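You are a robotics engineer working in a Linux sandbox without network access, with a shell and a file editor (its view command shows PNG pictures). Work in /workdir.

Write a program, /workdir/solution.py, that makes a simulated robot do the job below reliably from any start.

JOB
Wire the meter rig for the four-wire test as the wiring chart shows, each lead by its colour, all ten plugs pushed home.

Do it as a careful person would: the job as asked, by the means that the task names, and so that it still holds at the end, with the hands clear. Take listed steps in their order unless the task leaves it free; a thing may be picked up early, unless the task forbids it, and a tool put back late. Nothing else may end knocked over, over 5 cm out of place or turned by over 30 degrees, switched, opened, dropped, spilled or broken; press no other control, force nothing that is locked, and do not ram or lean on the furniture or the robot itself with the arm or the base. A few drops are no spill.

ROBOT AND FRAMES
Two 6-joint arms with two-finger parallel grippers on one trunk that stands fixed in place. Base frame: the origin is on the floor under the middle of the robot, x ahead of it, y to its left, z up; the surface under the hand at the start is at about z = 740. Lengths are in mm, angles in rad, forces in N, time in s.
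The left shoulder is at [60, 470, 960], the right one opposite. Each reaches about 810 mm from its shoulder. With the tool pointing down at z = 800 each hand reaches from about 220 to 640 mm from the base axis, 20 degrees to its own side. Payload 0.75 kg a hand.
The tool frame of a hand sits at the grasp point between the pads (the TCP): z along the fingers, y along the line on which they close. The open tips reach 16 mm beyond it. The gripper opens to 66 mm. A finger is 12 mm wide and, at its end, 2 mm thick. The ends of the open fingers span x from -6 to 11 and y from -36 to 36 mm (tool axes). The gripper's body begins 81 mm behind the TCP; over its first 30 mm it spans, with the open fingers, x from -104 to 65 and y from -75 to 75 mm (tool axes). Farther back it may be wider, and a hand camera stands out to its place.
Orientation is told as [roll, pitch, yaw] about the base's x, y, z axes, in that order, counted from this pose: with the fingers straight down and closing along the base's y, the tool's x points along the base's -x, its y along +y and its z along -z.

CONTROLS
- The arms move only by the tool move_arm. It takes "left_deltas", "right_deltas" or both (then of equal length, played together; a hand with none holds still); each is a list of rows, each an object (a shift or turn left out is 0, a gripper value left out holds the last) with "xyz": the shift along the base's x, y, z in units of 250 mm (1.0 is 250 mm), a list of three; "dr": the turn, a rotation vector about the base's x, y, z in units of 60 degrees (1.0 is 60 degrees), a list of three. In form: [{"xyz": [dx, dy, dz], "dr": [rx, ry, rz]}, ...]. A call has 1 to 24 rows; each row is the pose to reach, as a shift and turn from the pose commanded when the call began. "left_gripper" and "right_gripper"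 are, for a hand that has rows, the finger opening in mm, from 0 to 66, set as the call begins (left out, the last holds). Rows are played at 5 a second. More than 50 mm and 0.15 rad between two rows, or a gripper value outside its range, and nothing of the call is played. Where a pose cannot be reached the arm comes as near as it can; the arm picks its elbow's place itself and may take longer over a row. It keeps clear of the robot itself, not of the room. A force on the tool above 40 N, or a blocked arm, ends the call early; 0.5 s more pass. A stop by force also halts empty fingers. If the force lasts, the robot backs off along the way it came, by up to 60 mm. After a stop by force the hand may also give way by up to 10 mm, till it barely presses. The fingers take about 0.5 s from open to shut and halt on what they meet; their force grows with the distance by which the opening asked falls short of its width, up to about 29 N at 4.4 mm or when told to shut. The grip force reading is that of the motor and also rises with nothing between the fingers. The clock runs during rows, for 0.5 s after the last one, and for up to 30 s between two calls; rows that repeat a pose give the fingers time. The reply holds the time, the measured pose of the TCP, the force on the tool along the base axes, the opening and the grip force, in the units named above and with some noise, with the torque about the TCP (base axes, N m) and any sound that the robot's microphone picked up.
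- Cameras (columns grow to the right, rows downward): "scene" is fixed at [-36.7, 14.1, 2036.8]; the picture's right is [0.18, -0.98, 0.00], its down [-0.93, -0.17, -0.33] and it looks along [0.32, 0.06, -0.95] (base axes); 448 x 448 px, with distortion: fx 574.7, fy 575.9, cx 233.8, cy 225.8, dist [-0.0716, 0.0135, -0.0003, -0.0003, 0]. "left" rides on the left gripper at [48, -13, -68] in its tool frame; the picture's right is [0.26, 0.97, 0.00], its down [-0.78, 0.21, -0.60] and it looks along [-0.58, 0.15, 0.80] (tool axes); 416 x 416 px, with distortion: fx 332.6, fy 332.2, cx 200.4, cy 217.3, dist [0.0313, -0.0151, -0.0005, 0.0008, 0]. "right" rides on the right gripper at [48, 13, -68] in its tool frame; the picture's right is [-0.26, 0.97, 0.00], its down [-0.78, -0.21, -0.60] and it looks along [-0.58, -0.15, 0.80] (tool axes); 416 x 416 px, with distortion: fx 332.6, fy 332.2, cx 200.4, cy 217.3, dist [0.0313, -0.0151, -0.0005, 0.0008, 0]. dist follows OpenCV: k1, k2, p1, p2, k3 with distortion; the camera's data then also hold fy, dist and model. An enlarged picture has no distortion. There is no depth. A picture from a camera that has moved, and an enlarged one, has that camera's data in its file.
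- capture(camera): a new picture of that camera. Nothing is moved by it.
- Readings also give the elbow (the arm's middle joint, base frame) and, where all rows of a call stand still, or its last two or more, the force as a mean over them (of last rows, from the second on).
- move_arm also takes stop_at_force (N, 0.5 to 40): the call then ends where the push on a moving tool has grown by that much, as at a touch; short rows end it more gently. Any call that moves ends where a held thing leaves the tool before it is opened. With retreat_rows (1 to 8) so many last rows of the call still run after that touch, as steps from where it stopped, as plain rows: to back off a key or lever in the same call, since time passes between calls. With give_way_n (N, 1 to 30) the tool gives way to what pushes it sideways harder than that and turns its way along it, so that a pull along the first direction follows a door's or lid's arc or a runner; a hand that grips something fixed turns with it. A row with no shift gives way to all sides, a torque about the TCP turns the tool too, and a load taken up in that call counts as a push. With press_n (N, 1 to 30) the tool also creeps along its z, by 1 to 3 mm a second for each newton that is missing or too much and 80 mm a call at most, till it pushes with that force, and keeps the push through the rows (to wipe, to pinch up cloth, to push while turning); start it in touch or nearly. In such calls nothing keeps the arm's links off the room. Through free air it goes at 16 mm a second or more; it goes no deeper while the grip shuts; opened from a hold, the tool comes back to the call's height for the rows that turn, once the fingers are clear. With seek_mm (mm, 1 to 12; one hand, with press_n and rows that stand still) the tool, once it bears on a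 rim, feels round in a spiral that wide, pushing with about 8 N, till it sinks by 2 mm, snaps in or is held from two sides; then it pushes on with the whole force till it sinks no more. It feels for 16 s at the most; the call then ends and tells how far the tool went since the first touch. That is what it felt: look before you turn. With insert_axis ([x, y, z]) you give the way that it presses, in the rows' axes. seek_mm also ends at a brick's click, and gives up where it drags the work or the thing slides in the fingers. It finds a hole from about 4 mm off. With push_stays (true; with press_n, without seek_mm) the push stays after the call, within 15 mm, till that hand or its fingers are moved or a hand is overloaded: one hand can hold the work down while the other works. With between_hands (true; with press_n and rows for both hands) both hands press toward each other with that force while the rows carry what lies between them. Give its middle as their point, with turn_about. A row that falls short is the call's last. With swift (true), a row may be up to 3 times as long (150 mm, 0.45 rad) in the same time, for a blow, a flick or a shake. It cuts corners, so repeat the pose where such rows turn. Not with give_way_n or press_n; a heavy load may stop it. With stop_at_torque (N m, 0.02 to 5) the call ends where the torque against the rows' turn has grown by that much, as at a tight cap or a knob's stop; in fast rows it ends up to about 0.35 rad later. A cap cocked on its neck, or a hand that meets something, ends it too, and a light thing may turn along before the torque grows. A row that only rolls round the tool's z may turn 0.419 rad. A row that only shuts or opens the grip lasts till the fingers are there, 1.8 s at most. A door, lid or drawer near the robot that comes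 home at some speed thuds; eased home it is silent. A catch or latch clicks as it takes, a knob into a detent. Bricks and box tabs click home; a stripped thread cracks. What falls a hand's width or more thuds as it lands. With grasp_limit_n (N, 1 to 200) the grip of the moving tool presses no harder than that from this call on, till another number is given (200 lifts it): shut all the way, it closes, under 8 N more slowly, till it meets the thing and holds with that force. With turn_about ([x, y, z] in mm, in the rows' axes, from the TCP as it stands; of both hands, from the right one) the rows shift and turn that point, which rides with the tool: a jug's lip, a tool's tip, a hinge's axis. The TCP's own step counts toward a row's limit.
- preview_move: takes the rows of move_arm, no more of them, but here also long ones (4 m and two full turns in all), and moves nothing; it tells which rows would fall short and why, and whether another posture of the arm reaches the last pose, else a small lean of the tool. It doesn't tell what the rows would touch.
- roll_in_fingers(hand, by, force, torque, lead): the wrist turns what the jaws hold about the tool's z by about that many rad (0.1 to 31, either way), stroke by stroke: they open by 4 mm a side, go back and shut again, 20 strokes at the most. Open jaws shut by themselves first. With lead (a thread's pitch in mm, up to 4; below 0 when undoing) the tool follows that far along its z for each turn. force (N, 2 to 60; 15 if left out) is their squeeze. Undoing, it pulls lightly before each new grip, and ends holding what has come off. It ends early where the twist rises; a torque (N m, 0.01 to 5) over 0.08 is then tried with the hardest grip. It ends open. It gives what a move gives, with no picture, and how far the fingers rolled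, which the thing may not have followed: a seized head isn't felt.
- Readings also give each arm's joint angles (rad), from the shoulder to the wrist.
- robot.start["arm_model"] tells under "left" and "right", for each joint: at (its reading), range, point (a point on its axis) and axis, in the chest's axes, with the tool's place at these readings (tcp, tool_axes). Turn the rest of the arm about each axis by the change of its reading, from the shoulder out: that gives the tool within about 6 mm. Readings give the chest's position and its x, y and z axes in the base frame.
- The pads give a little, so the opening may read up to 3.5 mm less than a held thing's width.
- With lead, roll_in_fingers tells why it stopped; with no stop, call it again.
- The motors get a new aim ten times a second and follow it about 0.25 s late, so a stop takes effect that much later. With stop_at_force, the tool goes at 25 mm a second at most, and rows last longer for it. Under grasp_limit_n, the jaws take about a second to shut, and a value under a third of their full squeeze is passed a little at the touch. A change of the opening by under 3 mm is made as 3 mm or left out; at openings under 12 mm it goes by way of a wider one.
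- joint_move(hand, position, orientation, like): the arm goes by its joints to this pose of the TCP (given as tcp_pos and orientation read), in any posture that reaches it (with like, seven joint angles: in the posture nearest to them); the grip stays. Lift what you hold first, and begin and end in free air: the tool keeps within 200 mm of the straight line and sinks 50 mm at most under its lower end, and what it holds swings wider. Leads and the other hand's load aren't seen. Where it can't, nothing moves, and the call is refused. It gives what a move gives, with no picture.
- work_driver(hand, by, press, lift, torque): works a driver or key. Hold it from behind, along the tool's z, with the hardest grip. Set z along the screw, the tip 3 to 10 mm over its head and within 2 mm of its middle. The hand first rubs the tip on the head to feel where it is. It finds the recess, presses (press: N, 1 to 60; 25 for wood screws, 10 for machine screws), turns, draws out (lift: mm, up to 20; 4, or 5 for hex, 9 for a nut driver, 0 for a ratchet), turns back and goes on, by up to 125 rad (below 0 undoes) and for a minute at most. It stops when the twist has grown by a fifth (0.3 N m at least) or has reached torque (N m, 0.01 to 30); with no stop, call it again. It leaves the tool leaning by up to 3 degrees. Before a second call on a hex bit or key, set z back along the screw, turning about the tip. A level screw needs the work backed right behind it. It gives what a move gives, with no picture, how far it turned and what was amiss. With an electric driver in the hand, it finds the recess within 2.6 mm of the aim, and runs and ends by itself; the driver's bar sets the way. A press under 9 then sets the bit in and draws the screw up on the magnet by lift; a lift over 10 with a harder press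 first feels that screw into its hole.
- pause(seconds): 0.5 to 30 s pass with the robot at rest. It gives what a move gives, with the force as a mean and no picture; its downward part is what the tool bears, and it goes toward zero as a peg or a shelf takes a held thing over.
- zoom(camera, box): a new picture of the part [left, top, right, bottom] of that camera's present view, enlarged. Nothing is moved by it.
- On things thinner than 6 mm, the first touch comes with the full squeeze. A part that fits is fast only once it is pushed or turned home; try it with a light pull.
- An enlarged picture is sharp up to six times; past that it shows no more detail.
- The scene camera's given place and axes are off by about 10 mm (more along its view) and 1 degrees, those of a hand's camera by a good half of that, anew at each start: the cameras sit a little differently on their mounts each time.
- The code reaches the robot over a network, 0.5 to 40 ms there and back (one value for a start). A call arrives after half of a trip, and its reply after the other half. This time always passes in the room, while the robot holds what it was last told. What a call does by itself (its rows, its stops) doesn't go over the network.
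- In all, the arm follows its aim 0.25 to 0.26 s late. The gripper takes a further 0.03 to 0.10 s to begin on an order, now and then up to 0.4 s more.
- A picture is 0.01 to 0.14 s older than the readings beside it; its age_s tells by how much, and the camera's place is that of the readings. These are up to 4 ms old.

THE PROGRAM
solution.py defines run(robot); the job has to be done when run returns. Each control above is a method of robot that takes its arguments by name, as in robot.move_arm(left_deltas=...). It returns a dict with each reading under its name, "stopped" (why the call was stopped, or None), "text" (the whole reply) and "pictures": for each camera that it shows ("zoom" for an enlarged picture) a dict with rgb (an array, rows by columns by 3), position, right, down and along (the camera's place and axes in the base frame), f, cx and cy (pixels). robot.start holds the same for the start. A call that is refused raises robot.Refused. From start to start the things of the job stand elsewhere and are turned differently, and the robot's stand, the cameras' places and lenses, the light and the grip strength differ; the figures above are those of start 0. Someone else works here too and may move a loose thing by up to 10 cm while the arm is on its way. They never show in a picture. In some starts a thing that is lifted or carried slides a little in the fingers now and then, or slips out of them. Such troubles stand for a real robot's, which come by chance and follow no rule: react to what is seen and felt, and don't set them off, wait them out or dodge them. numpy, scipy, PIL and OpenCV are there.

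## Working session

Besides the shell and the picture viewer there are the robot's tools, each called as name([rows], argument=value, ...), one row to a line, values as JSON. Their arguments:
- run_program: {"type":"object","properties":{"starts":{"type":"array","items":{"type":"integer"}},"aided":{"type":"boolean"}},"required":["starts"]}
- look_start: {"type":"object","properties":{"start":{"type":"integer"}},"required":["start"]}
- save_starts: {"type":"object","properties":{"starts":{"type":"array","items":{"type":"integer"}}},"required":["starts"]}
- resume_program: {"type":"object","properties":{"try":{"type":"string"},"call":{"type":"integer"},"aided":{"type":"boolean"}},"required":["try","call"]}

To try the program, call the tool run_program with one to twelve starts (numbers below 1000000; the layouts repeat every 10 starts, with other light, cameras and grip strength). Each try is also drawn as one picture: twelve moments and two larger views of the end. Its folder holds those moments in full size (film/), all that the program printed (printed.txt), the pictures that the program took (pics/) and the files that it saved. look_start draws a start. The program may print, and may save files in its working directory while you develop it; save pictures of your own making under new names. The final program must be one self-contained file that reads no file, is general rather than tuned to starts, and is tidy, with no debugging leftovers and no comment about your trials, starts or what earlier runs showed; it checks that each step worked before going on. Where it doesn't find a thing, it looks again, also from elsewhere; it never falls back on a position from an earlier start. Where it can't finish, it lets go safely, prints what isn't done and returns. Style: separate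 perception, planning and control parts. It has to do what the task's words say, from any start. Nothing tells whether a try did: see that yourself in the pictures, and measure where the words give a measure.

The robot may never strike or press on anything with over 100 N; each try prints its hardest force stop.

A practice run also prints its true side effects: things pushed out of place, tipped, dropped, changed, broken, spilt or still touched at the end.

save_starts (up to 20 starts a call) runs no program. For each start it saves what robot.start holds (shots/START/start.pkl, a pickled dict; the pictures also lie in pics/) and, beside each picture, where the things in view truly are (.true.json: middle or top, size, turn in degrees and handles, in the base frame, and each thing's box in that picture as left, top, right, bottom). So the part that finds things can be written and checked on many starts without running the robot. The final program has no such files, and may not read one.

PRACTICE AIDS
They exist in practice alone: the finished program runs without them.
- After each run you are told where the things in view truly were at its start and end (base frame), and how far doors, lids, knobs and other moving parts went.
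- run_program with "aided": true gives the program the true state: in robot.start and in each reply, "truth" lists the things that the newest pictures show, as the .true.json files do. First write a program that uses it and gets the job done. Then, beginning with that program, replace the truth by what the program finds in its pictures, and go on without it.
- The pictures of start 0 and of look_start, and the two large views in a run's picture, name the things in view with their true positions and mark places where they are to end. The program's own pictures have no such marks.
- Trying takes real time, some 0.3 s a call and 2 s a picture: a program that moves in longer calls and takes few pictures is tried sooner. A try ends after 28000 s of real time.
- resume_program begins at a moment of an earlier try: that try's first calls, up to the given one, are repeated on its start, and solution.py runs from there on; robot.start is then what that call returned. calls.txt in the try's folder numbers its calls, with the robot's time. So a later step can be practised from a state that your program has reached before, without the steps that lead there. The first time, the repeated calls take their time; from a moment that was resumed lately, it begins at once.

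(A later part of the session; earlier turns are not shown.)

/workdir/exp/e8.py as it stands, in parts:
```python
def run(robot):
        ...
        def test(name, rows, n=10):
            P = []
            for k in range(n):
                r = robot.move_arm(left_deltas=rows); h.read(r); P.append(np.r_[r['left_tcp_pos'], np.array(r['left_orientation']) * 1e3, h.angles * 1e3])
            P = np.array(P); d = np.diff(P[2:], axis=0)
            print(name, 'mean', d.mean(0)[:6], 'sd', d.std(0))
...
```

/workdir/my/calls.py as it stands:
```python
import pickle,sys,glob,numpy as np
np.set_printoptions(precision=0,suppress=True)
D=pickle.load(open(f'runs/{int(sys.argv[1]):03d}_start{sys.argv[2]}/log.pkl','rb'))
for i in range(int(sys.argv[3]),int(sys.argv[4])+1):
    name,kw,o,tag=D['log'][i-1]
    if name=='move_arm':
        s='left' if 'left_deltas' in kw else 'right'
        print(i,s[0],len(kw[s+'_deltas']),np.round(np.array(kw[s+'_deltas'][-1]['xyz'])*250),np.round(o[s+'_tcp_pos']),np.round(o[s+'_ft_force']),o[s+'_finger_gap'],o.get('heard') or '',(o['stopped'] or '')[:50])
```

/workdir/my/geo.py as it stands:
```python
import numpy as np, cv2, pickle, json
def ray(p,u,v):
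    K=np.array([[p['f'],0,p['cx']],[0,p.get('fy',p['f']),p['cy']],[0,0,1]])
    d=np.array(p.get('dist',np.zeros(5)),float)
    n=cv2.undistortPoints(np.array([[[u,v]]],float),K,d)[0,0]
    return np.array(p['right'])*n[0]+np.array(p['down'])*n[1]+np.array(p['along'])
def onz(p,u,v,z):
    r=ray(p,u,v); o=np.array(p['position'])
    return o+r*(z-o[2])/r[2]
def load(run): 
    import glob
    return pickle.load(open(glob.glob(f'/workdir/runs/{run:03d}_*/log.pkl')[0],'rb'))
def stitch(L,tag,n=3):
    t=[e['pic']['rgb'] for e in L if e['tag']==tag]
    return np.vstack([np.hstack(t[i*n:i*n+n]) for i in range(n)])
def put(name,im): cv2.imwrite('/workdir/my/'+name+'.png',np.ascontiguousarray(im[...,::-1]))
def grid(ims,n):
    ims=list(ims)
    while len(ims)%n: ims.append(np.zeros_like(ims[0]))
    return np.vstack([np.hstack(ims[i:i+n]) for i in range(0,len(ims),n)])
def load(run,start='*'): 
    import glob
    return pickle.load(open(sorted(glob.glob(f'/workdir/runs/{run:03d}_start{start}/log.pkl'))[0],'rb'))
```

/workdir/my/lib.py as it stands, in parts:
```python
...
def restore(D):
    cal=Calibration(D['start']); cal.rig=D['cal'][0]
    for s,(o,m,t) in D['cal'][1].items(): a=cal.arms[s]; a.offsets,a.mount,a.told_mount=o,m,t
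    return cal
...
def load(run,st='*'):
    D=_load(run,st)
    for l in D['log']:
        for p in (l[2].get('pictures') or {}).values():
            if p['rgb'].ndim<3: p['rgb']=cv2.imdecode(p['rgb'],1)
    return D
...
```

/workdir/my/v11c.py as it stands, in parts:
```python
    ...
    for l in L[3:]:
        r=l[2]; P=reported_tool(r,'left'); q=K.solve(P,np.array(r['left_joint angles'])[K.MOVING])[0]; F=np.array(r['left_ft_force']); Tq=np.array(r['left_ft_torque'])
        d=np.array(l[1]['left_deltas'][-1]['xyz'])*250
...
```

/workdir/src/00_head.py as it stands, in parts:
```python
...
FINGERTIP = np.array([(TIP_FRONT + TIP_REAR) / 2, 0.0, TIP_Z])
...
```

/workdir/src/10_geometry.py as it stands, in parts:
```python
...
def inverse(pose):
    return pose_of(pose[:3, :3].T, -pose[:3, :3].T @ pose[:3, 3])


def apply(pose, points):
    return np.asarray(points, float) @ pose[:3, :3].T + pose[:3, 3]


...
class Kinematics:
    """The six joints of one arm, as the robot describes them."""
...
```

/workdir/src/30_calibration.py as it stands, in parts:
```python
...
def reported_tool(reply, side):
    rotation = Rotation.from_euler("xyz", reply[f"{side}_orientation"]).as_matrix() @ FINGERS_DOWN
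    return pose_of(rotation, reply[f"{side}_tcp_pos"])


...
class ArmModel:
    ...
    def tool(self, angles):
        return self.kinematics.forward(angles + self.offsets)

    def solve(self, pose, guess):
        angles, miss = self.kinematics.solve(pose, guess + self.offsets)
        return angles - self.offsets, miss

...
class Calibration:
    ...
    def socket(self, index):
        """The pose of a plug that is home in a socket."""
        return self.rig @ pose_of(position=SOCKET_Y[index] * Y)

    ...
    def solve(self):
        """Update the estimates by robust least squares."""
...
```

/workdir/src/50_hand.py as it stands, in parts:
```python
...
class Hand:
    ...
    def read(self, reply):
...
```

```bash
cd /workdir; cat src/45_plan.py
```

```text
# ======================================================================
# Planning
# ======================================================================

Grasp = namedtuple("Grasp", "pitch roll pinch backwards")
Step = namedtuple("Step", "plug socket side receiver keep_clear", defaults=({},))
Push = namedtuple("Push", "socket side")
Tug = namedtuple("Tug", "colour side pinch goal")
Dab = namedtuple("Dab", "side tool")
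PLAIN_GRASP = Grasp(np.radians(15.0), 0.0, -19.0, False)


def tool_on_plug(grasp):
    """The tool's pose in the frame of the plug, with the fingertips clear of the mat."""
    rotation = tool_rotation(np.pi * grasp.backwards, grasp.pitch, grasp.roll)
    dip = 5.0 * abs(np.sin(grasp.pitch)) + (PICK_GAP / 2 + TIP_THICKNESS) * abs(np.sin(grasp.roll))
    return pose_of(rotation, (grasp.pinch, 0.0, max(-1.6, 1.0 + dip - BODY_HALF)) - rotation @ FINGERTIP)


def hand_points(gap):
    """Points on the fingers and on the gripper's body, in the tool frame."""
    fingers = [finger_corners(gap, sign, height)[4:] for sign in (1, -1) for height in np.arange(0.0, 96.0, 4.0)]
    middles = [(corners[:2] + corners[2:]) / 2 for corners in fingers]
    body = np.array(list(product(np.linspace(-104, 65, 7), np.linspace(-75, 75, 7), (-81.0,))))
    return np.vstack(fingers + middles + [body, box_corners((35, -30, -90), (75, 30, -55))])


class Planner:
    """Chooses what to do next and how, from the wiring and the plugs that are in sockets."""

    HOVER, NEAREST_X = 70.0, 325.0
    EASY_BEND, LEAST_BEND = 1.1, 0.7
    MARGIN, BERTH, MOST_ASIDES = 35.0, 42.0, 5

    def __init__(self, calibration, wiring, seated):
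        self.calibration, self.wiring, self.seated = calibration, wiring, seated
        self.setbacks, self.asides, self.layers = Counter(), Counter(), Counter()
        self.pinched, self.dabs, self.last_colour = [], 0, None

    def failures(self, colour):
        return sum(self.setbacks[colour, side] for side in SIDES)

    def forgive(self, colour):
        for side in SIDES:
            del self.setbacks[colour, side]

    def note_moved(self, colour):
        self.layers[colour] = max(self.layers.values(), default=0) + 1

    def sockets(self, colour):
        return [socket for socket, wanted in enumerate(self.wiring) if wanted == colour]

    def bend(self, side, tool):
        return self.calibration.arms[side].bend(tool)

    def clearance(self, tool, gap, but=None):
        """The distance from the hand to the stand, the rig, its lugs and the plugs in it."""
        points = apply(tool, hand_points(gap))
        boxes = [(RIG_BOX.min(0), RIG_BOX.max(0)),
                 ((42.0, -RIG_HALF - 22.0, RIG_FOOT), (68.0, RIG_HALF + 22.0, RIG_FOOT + 5.0))]
        boxes += [((-PLUG_LENGTH, SOCKET_Y[socket] - 7.5, -7.5), (0.0, SOCKET_Y[socket] + 7.5, 7.5))
                  for socket in self.seated if socket != but]
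        on_rig = apply(inverse(self.calibration.rig), points)
        return min(box_distance(points, (-999, -999, 0), (STAND_EDGE, 999, STAND_TOP)).min(),
                   *(box_distance(on_rig, *box).min() for box in boxes))

    def lies_before(self, plug, socket, depth=58.0, width=40.0):
        """Whether a loose plug lies so near a socket that a plug in it would be in the way."""
        ahead, aside, _ = apply(inverse(self.calibration.socket(socket)), middle_of(plug))
        return ahead > -depth and abs(aside) < width

    def grasp(self, side, plug, view=None):
        """The best way for that hand to take a loose plug, and its cost; None if there is none."""
        pinches = np.array([-19.0, -22.0, -16.0, -25.0, -13.0])
        costs = 0.15 * np.abs(pinches - pinches[self.failures(plug.colour) % 4]) + 1.0 * (pinches > -15.0)
        if view:
            swept = np.array(list(product(np.arange(-6, 7, 1.5), (-13, -11, -9, 9, 11, 13), (4.0,))))
            costs += 25.0 * view.clutter(apply(plug.pose, swept + np.outer(pinches, X)[:, None])).mean(1)
        best = None
        for (pitch, pitch_cost), roll, backwards in product(((15, 0), (22, 1), (30, 3), (3, 7)), (0, -12, 12, -24, 24),
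                                                            (False, True)):
            for pinch, cost in zip(pinches, costs + pitch_cost + roll ** 2 / 40.0 + 20.0 * backwards):
                if best and cost >= best[1]:
                    continue
                grasp = Grasp(np.radians(pitch), np.radians(roll), pinch, backwards)
                tool = plug.pose @ tool_on_plug(grasp)
                bend = self.bend(side, shifted(tool, self.HOVER * Z))
                if bend < self.LEAST_BEND:
                    break
                cost += 10.0 * max(0.0, self.EASY_BEND - bend)
                if (not best or cost < best[1]) and all(self.clearance(shifted(tool, up * Z), PICK_GAP) > 2.5
                                                        for up in (0.0, 15.0, 30.0)):
                    best = grasp, cost
        return best

    def hover(self, side, plug, grasp, orbit):
        """A pose behind and over a grasp, swung round the plug, from which the camera shows all of it."""
        tool, middle = plug.pose @ tool_on_plug(grasp), middle_of(plug)
        back = (15.0 + 65.0 * grasp.pitch) * turn(tool_heading(tool) * Z)[:, 0]
        for share, up in product((1.0, -1.0, 0.6, -0.6, 0.0), self.HOVER + np.array([-8.0, 12.0, 32.0])):
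            swing = flat_pose(*middle, -SIDES[side] * orbit * share) @ pose_of(position=-middle)
            pose = swing @ shifted(tool, up * Z - back)
            if self.bend(side, pose) >= self.LEAST_BEND and self.clearance(pose, WIDE_GAP) > 12.0:
                return pose
        return shifted(tool, self.HOVER * Z)

    def way_from_under_plugs(self, plug):
        """The shift that draws a loose plug from under those that are home."""
        rig = self.calibration.rig
        overhang = max(apply(inverse(rig) @ plug.pose, PLUG_BOX)[:, 0]) + PLUG_LENGTH
        under = overhang > 0 and any(self.lies_before(plug, socket, 85.0, 35.0) for socket in self.seated)
        return -overhang * rig[:3, 0] * under

    def way_from_under_cords(self, side, tool, plug, cover):
        """The shift along itself that draws a gripped plug from under the cords over it; None if there is no such."""
        if bool(cover.front) == bool(cover.rear):
            return None if cover.front else np.zeros(3)
        for distance in (48.0, 36.0, 24.0):
            way = (distance if cover.rear else -distance) * unit(plug.pose[:3, 0] * (X + Y))
            ends = [shifted(tool, way + up * Z) for up in (4.0, self.HOVER)]
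            tip = apply(inverse(self.calibration.rig), apply(plug.pose, PLUG_TIP) + way)
            if (cover.front or box_distance(tip, RIG_BOX.min(0), RIG_BOX.max(0)) > PLUG_LENGTH) and all(
                    self.bend(side, end) >= self.LEAST_BEND and self.clearance(end, PICK_GAP) > 8.0 for end in ends):
                return way
        return None

    def is_anchored(self, colour):
        return any(socket in self.seated for socket in self.sockets(colour))

    def seat(self, side, socket, held):
        """The plug's pose in the socket, rolled so that the arm reaches it with ease; None if it cannot."""
        best = None
        for roll in (0, 10, 20, 28):
            seat = self.calibration.socket(socket) @ pose_of(turn(-SIDES[side] * np.radians(roll) * X))
            tool = seat @ inverse(held)
            bend = self.bend(side, tool)
            if bend >= self.EASY_BEND and self.clearance(tool, BODY_HALF * 2, but=socket) > 1.0:
                best = seat
                if bend >= 1.3:
                    break
        return best

    def servers(self, socket):
        """The hands that can push a plug into a socket, the nearer one first."""
        held = inverse(tool_on_plug(PLAIN_GRASP))
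        sides = sorted(SIDES, key=lambda side: -SIDES[side] * self.calibration.socket(socket)[1, 3])
        return sides[:1] + [side for side in sides[1:] if self.seat(side, socket, held) is not None]

    def taker(self, plug, servers=tuple(SIDES)):
        """The hand that had best take a loose plug, favouring those that can plug it in; None if neither can."""
        options = [(found[1] + 8.0 * (side not in servers) + 2.0 * (side != servers[0])
                    + 4.0 * self.setbacks[plug.colour, side], side)
                   for side, found in ((side, self.grasp(side, plug)) for side in SIDES) if found]
        return min(options)[1] if options else None

    def covered(self, margins, points):
        """Which points lie where the cords of some leads will hang, given a margin for each of their colours."""
        ahead, aside, _ = np.moveaxis(apply(inverse(self.calibration.rig), points), -1, 0)
        covered = np.zeros(aside.shape, bool)
        for colour, margin in margins.items():
            left, right = (SOCKET_Y[socket] for socket in self.sockets(colour))
            depth = PLUG_LENGTH + 0.35 * np.sqrt(CORD_LENGTH ** 2 - (left - right) ** 2)
            covered |= (ahead > -depth - 0.5 * margin) & (aside < left + margin) & (aside > right - margin)
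        return covered

    def way_out(self, plug, colours, margin=25.0):
        """How far a loose plug has to be moved to be clear of the cords of these leads."""
        shifts = np.multiply.outer(np.arange(0.0, 600.0, 20.0), [Y, -Y, -X])
        points = apply(plug.pose, np.outer([0.0, -PLUG_LENGTH], X)) + shifts[:, :, None]
        clear = ~self.covered(dict.fromkeys(colours, margin), points).any(-1)
        return 20.0 * np.argmax((clear & (points[..., 0].min(-1) > self.NEAREST_X - PLUG_LENGTH)).any(-1))

    def lies_on(self, upper, lower, loose, crossings):
        """How far one lead is seen to lie across another, or was laid down so, from 0 to 1."""
        above, below = ([middle_of(plug)[1] for plug in loose if plug.colour == colour] for colour in (upper, lower))
        laid = self.layers[upper] > self.layers[lower] and min(above) < max(below) and min(below) < max(above)
        return ramp(crossings[upper, lower] - crossings[lower, upper] + 40.0 * laid, 8.0, 48.0)

    def bars(self, taut, colour):
        """How many sockets of a lead lie close behind the cord of another that is nearly taut."""
        left, right = (SOCKET_Y[socket] for socket in self.sockets(taut))
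        insets = [min(left - SOCKET_Y[socket], SOCKET_Y[socket] - right) for socket in self.sockets(colour)]
        return (left - right > 0.7 * CORD_LENGTH) * sum(0.0 < inset < 50.0 for inset in insets)

    def order(self, loose, crossings):
        """The order of the unfinished leads in which they get least in each other's way."""
        colours = sorted({plug.colour for plug in loose})
        urgency = {colour: 400.0 * self.is_anchored(colour) + 200.0 * (colour == self.last_colour)
                   + 5.0 * self.asides[colour] - 120.0 * self.failures(colour) for colour in colours}
        costs = {}

        def clearing(colour, earlier):
            if (colour, earlier) not in costs:
                ways = [self.way_out(plug, earlier) for plug in loose if plug.colour == colour]
                costs[colour, earlier] = sum(way + 100.0 * (way > 0) for way in ways) + sum(
                    450.0 * self.lies_on(colour, other, loose, crossings) + 300.0 * self.bars(other, colour)
                    for other in earlier)
            return costs[colour, earlier]

        return min(permutations(colours), key=lambda order: sum(
            clearing(colour, frozenset(order[:place])) + min(place, 1 + 0.1 * place) * urgency[colour]
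            for place, colour in enumerate(order)))

    def pairs(self, colour, loose):
        """The loose plugs of a lead with their sockets, the one nearer the middle first unless that keeps failing."""
        sockets = [socket for socket in self.sockets(colour) if socket not in self.seated]
        plugs = sorted([plug for plug in loose if plug.colour == colour], key=lambda plug: -plug.score)
        if len(sockets) == 1 or len(plugs) == 1:
            return [(plug, min(sockets, key=lambda socket: abs(self.calibration.socket(socket)[1, 3] - plug.pose[1, 3])))
                    for plug in plugs]
        pairs = zip(sorted(plugs[:2], key=lambda plug: -plug.pose[1, 3]), sockets)
        return sorted(pairs, key=lambda pair: abs(pair[0].pose[1, 3]), reverse=self.failures(colour) % 3 == 2)

    def step_aside(self, plug, socket, order, loose):
        """The step that moves a loose plug out of the way of this one's lead; None if none need be moved.

        Plugs make way toward the far side, the outermost first, so that their leads do not get crossed.
        """
        edges = [self.calibration.socket(socket)[1, 3] for socket in self.sockets(plug.colour)]
        away, room, step = np.sign(np.mean(edges) - plug.pose[1, 3]), 0.0, None
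        for other in sorted(loose, key=lambda other: away * other.pose[1, 3]):
            if other.colour == plug.colour:
                blocks = other is not plug and socket is not None and self.lies_before(other, socket)
            else:
                blocks = self.way_out(other, [plug.colour], 25.0 + 1.15 * room) > 0
            side = self.taker(other) if blocks and self.asides[other.colour] < self.MOST_ASIDES else None
            if side:
                keep_clear = dict.fromkeys(order[:order.index(other.colour)], 0.0) | {plug.colour: room}
                step = Step(other, None, side, side, keep_clear)
                room += self.BERTH * (away * other.pose[1, 3] > min(away * np.array(edges)) - 15.0)
        if step:
            self.asides[step.plug.colour] += 1
        return step

    def next_step(self, loose, crossings):
        """The most promising step; None if no loose plug is wanted and within reach."""
        sure = [plug for plug in loose if plug.score >= SURE_SCORE]
        for plugs in (sure, loose):
            order = self.order(plugs, crossings)
            for colour in order:
                for plug, socket in self.pairs(colour, plugs):
                    servers = self.servers(socket)
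                    side = self.taker(plug, servers)
                    if side:
                        self.last_colour, socket = colour, socket if side in servers else None
                        return self.step_aside(plug, socket, order, sure) or Step(plug, socket, side, servers[0])
        return None

    def kinking(self, plug, places, loose):
        """How far laying a plug down at each of these places would push its cord back on itself."""
        ends = [other.pose for other in loose if other.colour == plug.colour]
        ends += [self.calibration.socket(socket) for socket in self.sockets(plug.colour) if socket in self.seated]
        bight = np.mean([apply(end, -0.45 * CORD_LENGTH * X) for end in ends], axis=0)
        ways = (places[:, :3, 3] - bight) * (X + Y)
        slack = np.linalg.norm(plug.pose[:2, 3] - bight[:2]) - np.linalg.norm(ways, axis=1)
        return 0.8 * np.maximum(0.0, slack) + 70.0 * (1.0 - np.sum(unit(ways) * places[:, :3, 0], axis=1))

    def intruding(self, step, points, share=0.0):
        """Which rows of points reach into what is to be kept clear, with that share of the room asked for."""
        margins = {colour: self.MARGIN + share * room for colour, room in step.keep_clear.items()}
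        return self.covered(margins, points).any(1)

    def tangling(self, step, places, points, loose, views):
        """How far a plug, given by some of its points at each of many places, or its cord would lie across other things."""
        plug, middles = step.plug, points.mean(1)
        others = [colour for colour in LEAD_CONTRAST if colour != plug.colour]
        costs = sum(weight * np.max([view.clutter(points, colours) for view in views], axis=0).mean(1)
                    for weight, colours in ((600.0, others), (150.0, [plug.colour])))
        spine = np.outer(np.linspace(-PLUG_LENGTH - 10.0, PIN_LENGTH, 7), X)
        spines = spine @ places[:, :3, :3].transpose(0, 2, 1) + places[:, None, :3, 3]
        for other in loose:
            if other is plug or other.score < SURE_SCORE:
                continue
            middle = middle_of(other)
            beside = (middles[:, 1] - middle[1]) * np.sign(middle_of(plug)[1] - middle[1])
            apart = np.linalg.norm(spines[:, :, None] - apply(other.pose, spine), axis=-1).min((1, 2))
            costs += 300.0 * ramp(apart, 28.0, 16.0)
            if other.colour == plug.colour:
                costs += 150.0 * ramp(beside, 25.0, 10.0)
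                costs += 200.0 * self.intruding(step, np.linspace(middle, middles, 12, axis=1))
            else:
                costs += 45.0 * (beside < 0.0)
        return costs

    def resting_place(self, step, held, tool, loose, views):
        """A free place at which this hand can lay its plug down and the receiver can take it."""
        rig = self.calibration.rig
        places = np.array([flat_pose(x, y, self.calibration.mat_z(x, y) + BODY_HALF, heading)
                           for x in np.arange(self.NEAREST_X, rig[0, 3], 12.0)
                           for y in rig[1, 3] + np.arange(-MAT_HALF + 15.0, MAT_HALF - 10.0, 10.0)
                           for heading in np.radians((0, -35, 35, -70, 70))])
        places = places[box_distance(apply(inverse(rig), places[:, :3, 3]), RIG_BOX.min(0), RIG_BOX.max(0)) > 69.0]
        footprint = np.array(list(product(np.arange(-44.0, 13.0, 3.0), np.arange(-15.0, 16.0, 3.0), (0.0,))))
        points = footprint @ places[:, :3, :3].transpose(0, 2, 1) + places[:, None, :3, 3]
        costs = 0.3 * np.linalg.norm(places[:, :2, 3] - tool[:2, 3], axis=1) + 70.0 * np.abs(places[:, 1, 0])
        costs += self.kinking(step.plug, places, loose) + self.tangling(step, places, points, loose, views)
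        costs += sum(weight * self.intruding(step, points, share) for weight, share in ((400, 0.0), (120, 0.5), (120, 1.0)))
        costs += 1.2 * np.maximum(0.0, 45.0 - SIDES[step.receiver] * places[:, 1, 3]) * (step.receiver != step.side)
        for socket in set(self.sockets(step.plug.colour)) & set(self.seated):
            rear = apply(self.calibration.socket(socket), -PLUG_LENGTH * X)
            costs += 10.0 * np.maximum(0.0, np.linalg.norm(points[:, 0] - rear, axis=1) - 0.82 * CORD_LENGTH)
        for place, roll in product(places[np.argsort(costs)], np.radians((0.0, 10.0, 20.0))):
            rolled = shifted(place, 9.0 * roll * Z) @ pose_of(turn(-SIDES[step.side] * roll * X))
            laying = rolled @ inverse(held)
            if (abs(tool_heading(laying) - tool_heading(tool)) < 2.1 and self.bend(step.side, laying) >= 0.9
                    and self.bend(step.receiver, place @ tool_on_plug(PLAIN_GRASP)) >= 0.9
                    and self.clearance(laying, PICK_GAP) > 5.0):
                return rolled
        return None

    def pinch(self, side, stretch):
        """The tool pose at which that hand pinches a stretch of cord on the mat; None if it cannot."""
        for pitch, roll, heading in product((0, 15, 30), (0, -12, 12), (0.0, np.pi)):
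            rotation = tool_rotation(heading, *np.radians((pitch, roll)))
            tool = stretch @ pose_of(rotation, -rotation @ FINGERTIP - (CORD_RADIUS - 0.04 * pitch) * Z)
            if self.bend(side, shifted(tool, self.HOVER * Z)) >= self.LEAST_BEND and all(
                    self.clearance(shifted(tool, up * Z), CORD_GAP) > 3.0 for up in (0.0, 15.0, 30.0)):
                return tool
        return None

    def tug(self, colour, plugs, traces):
        """Where to take the cord of a plug that cannot be taken itself, and where to draw it; None if nowhere."""
        stuck = [apply(plug.pose, -(PLUG_LENGTH + 15.0) * X) for plug in plugs]
        homes = [apply(self.calibration.socket(socket), -PLUG_LENGTH * X)
                 for socket in self.sockets(colour) if socket in self.seated]
        others = np.vstack([points for other, points in traces.items() if other != colour])
        near_rig = self.calibration.rig[0, 3] - PLUG_LENGTH - 75.0

        def cost(stretch):
            place, beside = stretch[:3, 3], np.abs(apply(inverse(stretch), others)[:, :2])
            return (sum(np.linalg.norm(place - end) for end in stuck) - 0.6 * sum(np.linalg.norm(place - end) for end in homes)
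                    + 10.0 * np.sum(np.all(beside < (11.0, CORD_GAP / 2 + 6.0), axis=1)) + 2.5 * max(0.0, place[0] - near_rig)
                    + 150.0 * sum(np.linalg.norm(place - tried) < 15.0 for tried in self.pinched))

        for stretch in sorted(cord_stretches(traces[colour]), key=cost):
            place = stretch[:3, 3]
            goals = np.array([(x, place[1] + aside, place[2]) for x in (270.0, 300.0, 330.0)
                              for aside in np.arange(-150.0, 151.0, 15.0)])
            gains = np.minimum(np.linalg.norm(goals - (stuck or [place])[0], axis=1), 230.0) - 0.5 * goals[:, 0]
            for home in homes:
                slack = 0.92 * CORD_LENGTH - np.linalg.norm(place - stuck[0]) if stuck else np.linalg.norm(place - home)
                gains -= 3.0 * np.maximum(0.0, np.linalg.norm(goals - home, axis=1) - slack)
            gains -= 0.1 * np.abs(goals[:, 1] - place[1])
            for side in sorted(SIDES, key=lambda side: -SIDES[side] * place[1]):
                tool = self.pinch(side, stretch)
                for goal in goals[np.argsort(-gains)[:20]] if tool is not None else ():
                    end = shifted(tool, goal - place)
                    if self.bend(side, end) >= self.LEAST_BEND and self.clearance(end, CORD_GAP) > 10.0:
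                        self.pinched.append(place)
                        return Tug(colour, side, tool, end)
        return None

    def dab(self, side, views):
        """Where to lower fouled fingers on a free part of the mat, leaning back and forth by turns; None if nowhere."""
        rotation = tool_rotation(0.0, 0.6 if self.dabs % 2 else -0.6)
        self.dabs += 1
        places = np.array([(x, y, self.calibration.mat_z(x, y) + 3.0) for x in np.arange(300.0, 430.0, 25.0)
                           for y in self.calibration.rig[1, 3] + SIDES[side] * np.arange(100.0, MAT_HALF - 30.0, 25.0)])
        around = np.array(list(product(np.arange(-60.0, 61.0, 3.0), np.arange(-24.0, 25.0, 3.0), (0.0,))))
        clutter = np.max([view.clutter(places[:, None] + around) for view in views], axis=0).mean(1)
        for place in places[np.argsort(clutter + 1e-4 * np.abs(places[:, 1] - SIDES[side] * 300.0))]:
            tool = pose_of(rotation, place - rotation @ FINGERTIP)
            if self.bend(side, shifted(tool, self.HOVER * Z)) >= self.LEAST_BEND and self.clearance(tool, 0.0) > 20.0:
                return Dab(side, tool)
        return None
```

```bash
cd /workdir; grep -n "STEP\|TROUBLE\|high\|down\|gap\|pushed\|seated" runs/040_start62/dbg.txt | tail -60; python3 my/calls.py 040 62 1381 1412
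```

```text
321:[926]   gap 11.0
350:[963]   pushed N 19.7 [-29.5 -13.8   1. ] 32.6 snap bend 1.31 sways 1 None
353:[977] STEP take_step black [280. 104.] (0, 'left', 'left', {})
356:[988]   down [0.05 0.14 0.14] [ 2.3 -5.3  0.5]
357:[989]   gap 11.0
383:[1030]   pushed N 13.0 [-23.8   2.6   5.6] 24.6 snap bend 1.72 sways 1 None
386:[1044] STEP take_step green [430. 326.] (None, 'left', 'right', {})
389:[1054]   down [-1.04  0.41  0.06] [ 2.  -1.7  5.6]
390:[1055]   gap 11.0
395:[1087] STEP take_step green [392. -52.] (8, 'right', 'right', {})
398:[1097]   down [-0.96  0.47  0.27] [4.7 8.  0. ]
399:[1098]   gap 11.0
423:[1131]   pushed N 12.7 [-23.3 -10.1   3.3] 25.6 snap bend 1.4 sways 0 None
426:[1145] STEP take_step green [374. 196.] (5, 'left', 'left', {})
429:[1157]   down [ 0.64 -0.68  1.1 ] [ 7.8 -8.4 -6.2]
430:[1158]   gap 11.0
457:[1204]   pushed N -2.9 [-1.7  1.2  3. ] 3.7  bend 1.36 sways 4 STOP
489:[1241]   pushed N 21.4 [-31.5  13.4  -3.5] 34.4  bend 1.26 sways 14 None
506:[1264]   pushed N 18.8 [ 4.9 -3.7 -0.5] 6.2  bend 1.28 sways 7 STOP
508:[1279] TROUBLE the green plug did not go into its socket 
511:[1293] STEP take_step green [392.  71.] (5, 'left', 'left', {})
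514:[1304]   down [-0.4  -0.22 -0.44] [ 3.2 -3.9 -2.4]
515:[1305]   gap 11.0
543:[1345]   pushed N 23.7 [-33.8  14.4   4.2] 37.0 snap bend 1.29 sways 1 None
544:[1353]   seated black 0.72 [ 0.04 -0.44 -0.5  -6.04 -0.32  0.54] 0.97
545:[1355]   seated red 0.97 [-0.11 -0.33 -0.76 -4.17 -0.04  0.35] 1.0
546:[1357]   seated red 0.96 [-0.01 -0.25 -0.74  0.08  2.01 -0.28] 1.0
547:[1359]   seated yellow 0.97 [ 0.22 -0.27 -0.7  -6.88 -1.56 -0.24] 1.0
548:[1361]   seated yellow 0.99 [  0.31   0.07  -0.45 -25.    -0.08  -0.88] 1.0
549:[1363]   seated green 0.99 [ -0.79  -0.09  -0.42 -28.84   1.55  -0.8 ] 1.0
550:[1365]   seated green 0.98 [ -0.88   0.    -0.4  -30.1    1.75  -1.04] 1.0
551:[1367]   seated green 0.99 [ -0.87   0.43  -0.46 -28.22   0.    -1.09] 0.99
552:[1371]   seated blue 0.98 [ 0.32  0.37 -0.89  5.87  0.28 -0.51] 1.0
553:[1373]   seated green 0.97 [-0.38 -0.04 -0.39 -9.19  2.08 -0.05] 0.86
554:[1375]   seated green 0.97 [ 0.52  0.17 -0.72 17.52 -0.53 -0.22] 1.0
555:[1377]   seated black 0.82 [ -0.02  -0.2   -0.29 -10.32   0.48  -0.74] 0.8
556:[1379]   seated blue 0.99 [  0.47   0.1   -0.28 -21.66  -0.36  -0.23] 0.88
557:[1381] STEP push_again green 5 left
558:[1386]   high 4.0 6.415018877144917 [-1.6 -0.4 13.4]
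559:[1386] TROUBLE the fingers do not get down to the green plug 
560:[1394] STEP push_again green 5 left
561:[1399]   high 4.0 5.508154787775197 [-16.3  15.2  15.4]
562:[1399] TROUBLE the fingers do not get down to the green plug 
563:[1407] STEP push_again green 5 left
564:[1412]   high 4.0 7.133137837693653 [-0.1  0.7  9.3]
565:[1412] TROUBLE the fingers do not get down to the green plug 
566:[1422]   seated black 0.66 [ 0.09 -0.66 -0.5  -7.16 -0.25  0.43] 0.92
567:[1424]   seated red 0.97 [-0.02 -0.13 -0.53 -3.99 -0.4   0.45] 1.0
568:[1426]   seated red 0.97 [ 0.56 -0.15 -0.49  0.96  0.06 -0.14] 1.0
569:[1428]   seated yellow 0.97 [ 0.33 -0.03 -0.47 -6.56 -1.62 -0.12] 1.0
570:[1430]   seated yellow 0.99 [ -0.45  -0.1   -0.4  -24.11   1.49  -0.54] 1.0
571:[1432]   seated yellow 0.99 [ -0.56   0.08  -0.48 -23.99   1.41  -1.01] 1.0
572:[1434]   seated yellow 0.99 [ -0.57   0.24  -0.52 -22.69   1.72  -0.32] 1.0
573:[1436]   seated green 0.99 [ -0.63  -0.03  -0.54 -50.84   2.09  -0.48] 1.0
574:[1438]   seated green 0.98 [ -0.61   0.13  -0.42 -50.39   2.09  -0.99] 1.0
575:[1440]   seated green 0.99 [ -0.33   0.43  -0.61 -44.14  -0.07  -1.42] 0.97
576:[1444]   seated blue 0.98 [ 0.4   0.52 -0.84  5.97  0.57 -0.47] 1.0
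577:[1446]   seated green 0.97 [-0.21  0.01 -0.47 -8.15  1.88 -0.1 ] 0.86
578:[1448]   seated black 0.83 [  0.76  -0.24  -0.6  -14.45  -1.92  -1.37] 0.85
579:[1450]   seated blue 0.99 [  0.57   0.16  -0.29 -21.03  -0.34  -0.22] 0.89
1381 r 3 [0. 0. 0.] [ 417. -304. 1066.] [11.  8.  3.] 65.6  
1382 l 20 [  89. -388. -208.] [492.  27. 856.] [-11.  10.   3.] 66.0  
1383 l 3 [  0.   1. -31.] [494.  27. 826.] [-2.  2.  4.] 22.4  
1384 l 1 [  1.   1. -16.] [496.  25. 814.] [ 2. -2.  4.] 22.4  
1385 l 2 [ -1.   2. -14.] [495.  26. 802.] [ 0. -2.  6.] 22.4  
1386 l 2 [ -0.   1. -10.] [494.  25. 799.] [-2. -0. 13.] 22.2  
1387 l 3 [0. 0. 0.] [494.  25. 799.] [-5.  4. 14.] 22.2  
1388 l 2 [-5.  7. 18.] [489.  38. 792.] [ 12. -12.  -8.] 22.7  
1389 l 4 [ 0. -1. 59.] [486.  40. 843.] [ 1. -2. -7.] 22.4  
1390 l 3 [-1.  1. 35.] [485.  40. 878.] [ 1. -1. -8.] 22.4  
1391 l 3 [-1.  1. 35.] [486.  38. 914.] [ 2. -2. -8.] 22.4  
1392 l 3 [-1.  1. 35.] [487.  38. 949.] [ 3. -1. -7.] 22.4  
1393 l 20 [-82. 375.  98.] [ 408.  410. 1067.] [12. -3.  4.] 22.4  
1394 l 3 [0. 0. 0.] [ 408.  410. 1067.] [ 8. -2.  2.] 66.0  
1395 l 20 [  91. -389. -211.] [494.  27. 853.] [-8.  9.  4.] 66.0  
1396 l 3 [ -2.   1. -28.] [495.  25. 831.] [ 0. -0.  4.] 17.6  
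1397 l 1 [  0.   3. -20.] [493.  26. 812.] [ 2. -2.  4.] 17.6  
1398 l 2 [ 4. -2. -8.] [494.  26. 801.] [-11.  11.   6.] 17.6  
1399 l 1 [ 1.  0. -8.] [494.  24. 798.] [-16.  15.  15.] 17.8  
1400 l 3 [0. 0. 0.] [494.  23. 799.] [-16.  14.  14.] 22.0  
1401 l 2 [-4.  7. 18.] [493.  34. 793.] [ 12. -10. -10.] 21.8  
1402 l 4 [ 0. -1. 59.] [491.  36. 848.] [ 2. -1. -8.] 21.8  
1403 l 3 [-1.  1. 35.] [491.  36. 883.] [ 2. -1. -8.] 21.8  
1404 l 3 [-1.  1. 35.] [491.  35. 918.] [ 3. -4. -8.] 21.8  
1405 l 3 [-1.  1. 35.] [492.  34. 952.] [ 2. -0. -8.] 21.8  
1406 l 20 [-87. 378.  94.] [ 406.  408. 1068.] [13. -4.  6.] 21.8  
1407 l 3 [0. 0. 0.] [ 406.  408. 1068.] [ 5. -2. -2.] 66.0  
1408 l 20 [  93. -387. -212.] [495.  28. 854.] [-11.  10.   3.] 66.0  
1409 l 3 [ -3.  -0. -29.] [494.  25. 829.] [-3.  3.  3.] 22.4  
1410 l 1 [  1.   2. -19.] [493.  27. 810.] [-5.  3.  4.] 22.4  
1411 l 1 [ 4. -3. -6.] [495.  26. 802.] [-11.  10.   5.] 22.4  
1412 l 1 [ -2.   3. -13.] [497.  25. 800.] [-0.  1.  9.] 22.4  
```

```bash
cd /workdir; cat my/calls.py; cat my/lib.py; cat exp/spy.py
```

```text
import pickle,sys,glob,numpy as np
np.set_printoptions(precision=0,suppress=True)
D=pickle.load(open(f'runs/{int(sys.argv[1]):03d}_start{sys.argv[2]}/log.pkl','rb'))
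for i in range(int(sys.argv[3]),int(sys.argv[4])+1):
    name,kw,o,tag=D['log'][i-1]
    if name=='move_arm':
        s='left' if 'left_deltas' in kw else 'right'
        print(i,s[0],len(kw[s+'_deltas']),np.round(np.array(kw[s+'_deltas'][-1]['xyz'])*250),np.round(o[s+'_tcp_pos']),np.round(o[s+'_ft_force']),o[s+'_finger_gap'],o.get('heard') or '',(o['stopped'] or '')[:50])
import sys,glob,pickle,json,time; sys.path.insert(0,'/workdir/my')
from geo import load,put,grid
for f in sorted(glob.glob('/workdir/src/*.py')): exec(compile(open(f).read(),f,'exec'))
np.set_printoptions(precision=2,suppress=True,linewidth=200)
def start(i): return pickle.load(open(f'/workdir/shots/{i}/start.pkl','rb'))
MN={'left':pose_of(turn([-0.5443,-0.419,1.263]),[47.5,-12.45,-67.55]),'right':pose_of(turn([-0.448,-0.582,1.758]),[47.5,12.45,-67.55])}
def draw(pic,edges_from,pose,im=None,col=(255,0,255),margin=0.3,up=1):
    if im is None: im=cv2.resize(pic.rgb.astype(np.uint8),None,fx=up,fy=up,interpolation=cv2.INTER_CUBIC)
    e=edges_from(apply(inverse(pose),pic.pose[:3,3])); P=apply(pose,e.points); P=P[pic.shows(P,margin)]
    for u,v in np.round((pic.project(P)+0.5)*up-0.5).astype(int): im[v,u]=col
    return im
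def restore(D):
    cal=Calibration(D['start']); cal.rig=D['cal'][0]
    for s,(o,m,t) in D['cal'][1].items(): a=cal.arms[s]; a.offsets,a.mount,a.told_mount=o,m,t
    return cal
def pictures(D,cal=None):
    """yield (index, tag, side, box, HandPicture, truth) for each zoom"""
    cal=cal or restore(D); last={s:D['start'] for s in SIDES}
    for i,(name,kw,out,tag) in enumerate(D['log']):
        if name=='zoom' and kw['camera'] in SIDES:
            s=kw['camera']; r=last[s]; q=np.array(r[s+'_joint angles'])[Kinematics.MOVING]
            yield i,tag,s,kw['box'],HandPicture(out['pictures']['zoom'],cal.arms[s],q,r[s+'_finger_gap']),out.get('truth')
        elif 'left_tcp_pos' in out: last={s:out for s in SIDES}
DEG = np.array([1, 1, 1, 57.3, 57.3, 57.3])
VERBOSE=[False]
def debug(*a):
    if VERBOSE[0]: print(*a)
def debug_tag(t): pass
def debug_if(*a): pass
def debug_set(*a): pass
_load=load
def load(run,st='*'):
    D=_load(run,st)
    for l in D['log']:
        for p in (l[2].get('pictures') or {}).values():
            if p['rgb'].ndim<3: p['rgb']=cv2.imdecode(p['rgb'],1)
    return D
WIRING=['black', 'red', 'red', 'yellow', 'yellow', 'green', 'blue', 'black', 'green', 'blue']
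def debug_truth(*a): return ''
def debug_keep(*a): pass
import pickle, time
np.set_printoptions(precision=2, suppress=True, linewidth=200)
DEG = np.array([1, 1, 1, 57.3, 57.3, 57.3])
SPY = []
class Spy:
    """records every call (dev only)"""
    def __init__(s, robot):
        s.r = robot; s.start = robot.start; s.Refused = robot.Refused; s.log = []; s.tag = ''; SPY.append(s); s.out = open('dbg.txt', 'w')
    def __getattr__(s, name):
        def call(**kw):
            out = getattr(s.r, name)(**kw)
            keep = {k: v for k, v in out.items() if k != 'text'}
            if 'pictures' in keep and keep['pictures']:
                keep['pictures'] = {c: dict(p, rgb=cv2.imencode('.jpg', p['rgb'], [cv2.IMWRITE_JPEG_QUALITY, 97, cv2.IMWRITE_JPEG_SAMPLING_FACTOR, cv2.IMWRITE_JPEG_SAMPLING_FACTOR_444])[1]) for c, p in keep['pictures'].items()}
            s.log.append((name, kw, keep, s.tag))
            return out
        return call
    def save(s, **extra):
        pickle.dump(dict(start=s.start, log=s.log, **extra), open('log.pkl', 'wb')); s.out.close()
def debug(*a):
    if SPY: print(f'[{len(SPY[0].log)}]', *a, file=SPY[0].out, flush=True)
def debug_tag(t):
    if SPY: SPY[0].tag = t
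def debug_count(): return len(SPY[0].log)
def debug_set(hand, reply): hand.reply = reply
def debug_truth(hand):
    T = [t for t in hand.reply.get('truth') or [] if t['name'].endswith('plug')]
    if not T: return ''
    t = min(T, key=lambda t: np.linalg.norm(t['centre'] - hand.pose[:3, 3]))
    return f"T{t['centre'][0]:.0f},{t['centre'][1]:.0f},{t['centre'][2]:.0f} p{90 - t['tilt']} w{t['yaw'] % 180 - 90:.0f}"
def debug_if(c, *a):
    if c: debug(*a)
KEPT = []
def debug_keep(b): KEPT.append(b)
```

```bash
cd /workdir; cat > /tmp/a.py <<'E'
exec(open('my/lib.py').read())
D=load(40,62); cal=restore(D)
for i in list(range(1382,1391))+list(range(1408,1416)):
    name,kw,o,tag=D['log'][i-1]
    if name!='move_arm' or 'left_deltas' not in kw: continue
    q=np.array(o['left_joint angles'])
    m=cal.arms['left']; ang=m.kinematics.solve(reported_tool(o,'left'),q[Kinematics.MOVING])[0]
    T=m.tool(ang); tip=apply(inverse(cal.socket(5)),apply(T,FINGERTIP))
    print(i,q,'tip',tip,'rpy',np.degrees(o['left_orientation']).round(0),np.array(o['left_ft_force']),np.array(o['left_ft_torque']), (np.array(kw['left_deltas'][-1]['xyz'])*250).round(1))
print([ (t['name'],np.round(t['centre']),t['tilt'],t['yaw']) for t in D['log'][1385][2].get('truth') or [] if 'plug' in t['name']])
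print(o.keys())
E
python3 /tmp/a.py
```

```text
1382 [0.76 0.69 0.   1.35 0.24 0.5  0.74] tip [-21.58  -2.86  63.71] rpy [-33. -15.  13.] [-10.6  10.2   3.1] [ 0.1   0.33 -0.02] [  89.  -388.  -208.1]
1383 [0.76 0.75 0.   1.35 0.22 0.46 0.76] tip [-19.77  -2.9   34.24] rpy [-32. -15.  14.] [-2.2  2.2  4.2] [ 0.28  0.15 -0.11] [  0.    1.2 -30.8]
1384 [0.76 0.77 0.   1.35 0.25 0.41 0.73] tip [-18.13  -5.59  22.52] rpy [-33. -15.  14.] [ 2.4 -2.5  4.4] [ 0.22  0.15 -0.1 ] [  1.5   0.7 -15.5]
1385 [0.76 0.79 0.   1.36 0.27 0.38 0.7 ] tip [-19.35  -4.75  10.77] rpy [-33. -15.  14.] [ 0.3 -1.7  6. ] [ 0.26  0.23 -0.12] [ -1.4   2.2 -13.7]
1386 [0.76 0.8  0.   1.37 0.3  0.36 0.68] tip [-19.88  -6.17   7.23] rpy [-33. -16.  14.] [-1.6 -0.4 13.4] [ 0.37  0.42 -0.19] [ -0.2   1.4 -10. ]
1387 [0.76 0.8  0.   1.37 0.3  0.36 0.68] tip [-19.89  -6.07   7.03] rpy [-33. -16.  14.] [-4.6  3.5 13.6] [ 0.26  0.37 -0.08] [0. 0. 0.]
1388 [0.75 0.78 0.   1.42 0.3  0.36 0.68] tip [-25.31   7.87   0.16] rpy [-32. -15.  14.] [ 12.1 -12.5  -7.7] [-0.12 -0.25  0.05] [-4.6  7.4 18. ]
1389 [0.75 0.68 0.   1.41 0.24 0.47 0.74] tip [-27.61   9.9   50.82] rpy [-32. -14.  14.] [ 1.4 -1.5 -7.2] [-0.17 -0.18  0.11] [ 0.3 -1.4 59.1]
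1390 [0.75 0.62 0.   1.39 0.21 0.56 0.77] tip [-28.23  10.7   86.12] rpy [-32. -14.  13.] [ 1.4 -1.2 -8.1] [-0.25 -0.11  0.09] [-1.4  0.6 35.2]
1408 [0.75 0.7  0.   1.34 0.26 0.52 0.72] tip [-18.57  -1.28  61.69] rpy [-33. -14.  13.] [-10.9   9.8   2.7] [ 0.1   0.33 -0.02] [  92.8 -386.9 -212. ]
1409 [0.76 0.74 0.   1.35 0.24 0.45 0.74] tip [-19.55  -4.75  37.59] rpy [-33. -15.  14.] [-2.7  2.8  2.8] [-0.11  0.03  0.03] [ -3.2  -0.4 -28.8]
1410 [0.76 0.78 0.   1.35 0.25 0.43 0.73] tip [-21.03  -3.15  18.38] rpy [-32. -15.  14.] [-5.1  3.2  4. ] [ 0.24  0.14 -0.1 ] [  1.2   2.2 -18.8]
1411 [0.76 0.8  0.   1.33 0.25 0.43 0.73] tip [-19.53  -4.31   9.88] rpy [-32. -15.  14.] [-11.2   9.9   5.4] [ 0.19  0.07 -0.08] [ 3.7 -2.5 -6. ]
1412 [0.76 0.8  0.   1.34 0.27 0.4  0.7 ] tip [-17.45  -5.67   7.94] rpy [-33. -15.  14.] [-0.1  0.7  9.3] [ 0.32  0.29 -0.13] [ -2.3   3.2 -12.6]
1413 [0.76 0.81 0.   1.35 0.27 0.39 0.7 ] tip [-17.44  -5.27   7.45] rpy [-33. -15.  14.] [ 0.  -0.7 10. ] [ 0.38  0.31 -0.15] [0. 0. 0.]
1414 [0.76 0.79 0.   1.39 0.27 0.39 0.7 ] tip [-24.89   6.58   1.39] rpy [-31. -14.  14.] [ 11.9 -11.7  -8.9] [-0.17 -0.26  0.05] [-4.4  7.2 18.1]
1415 [0.76 0.69 0.   1.38 0.21 0.52 0.78] tip [-25.     8.67  53.84] rpy [-30. -14.  14.] [ 1.3 -0.5 -9. ] [-0.25 -0.17  0.12] [ 0.3 -1.3 59. ]
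[('black plug', array([502., -59., 774.]), 90, -90.0), ('black plug', array([502., 265., 774.]), 90, 91.0), ('red plug', array([502., 225., 774.]), 90, -90.0), ('red plug', array([502., 163., 774.]), 90, -90.0), ('yellow plug', array([502., 123., 774.]), 91, -90.0), ('yellow plug', array([502.,  61., 774.]), 91, -91.0), ('green plug', array([501.,  20., 771.]), 97, -92.0), ('green plug', array([ 502., -121.,  774.]), 90, -90.0), ('blue plug', array([ 502., -161.,  774.]), 90, -90.0), ('blue plug', array([502., -19., 774.]), 90, -90.0)]
dict_keys(['stopped', 'clock', 'left_tcp_pos', 'left_orientation', 'left_ft_force', 'left_ft_torque', 'left_finger_gap', 'left_finger_force', 'left_joint angles', 'left_elbow', 'right_tcp_pos', 'right_orientation', 'right_ft_force', 'right_ft_torque', 'right_finger_gap', 'right_finger_force', 'right_joint angles', 'right_elbow', "left joints allow a turn about the tool's z of", 'chest position', 'chest axes', 'stops so far', 'truth', 'pictures'])
```

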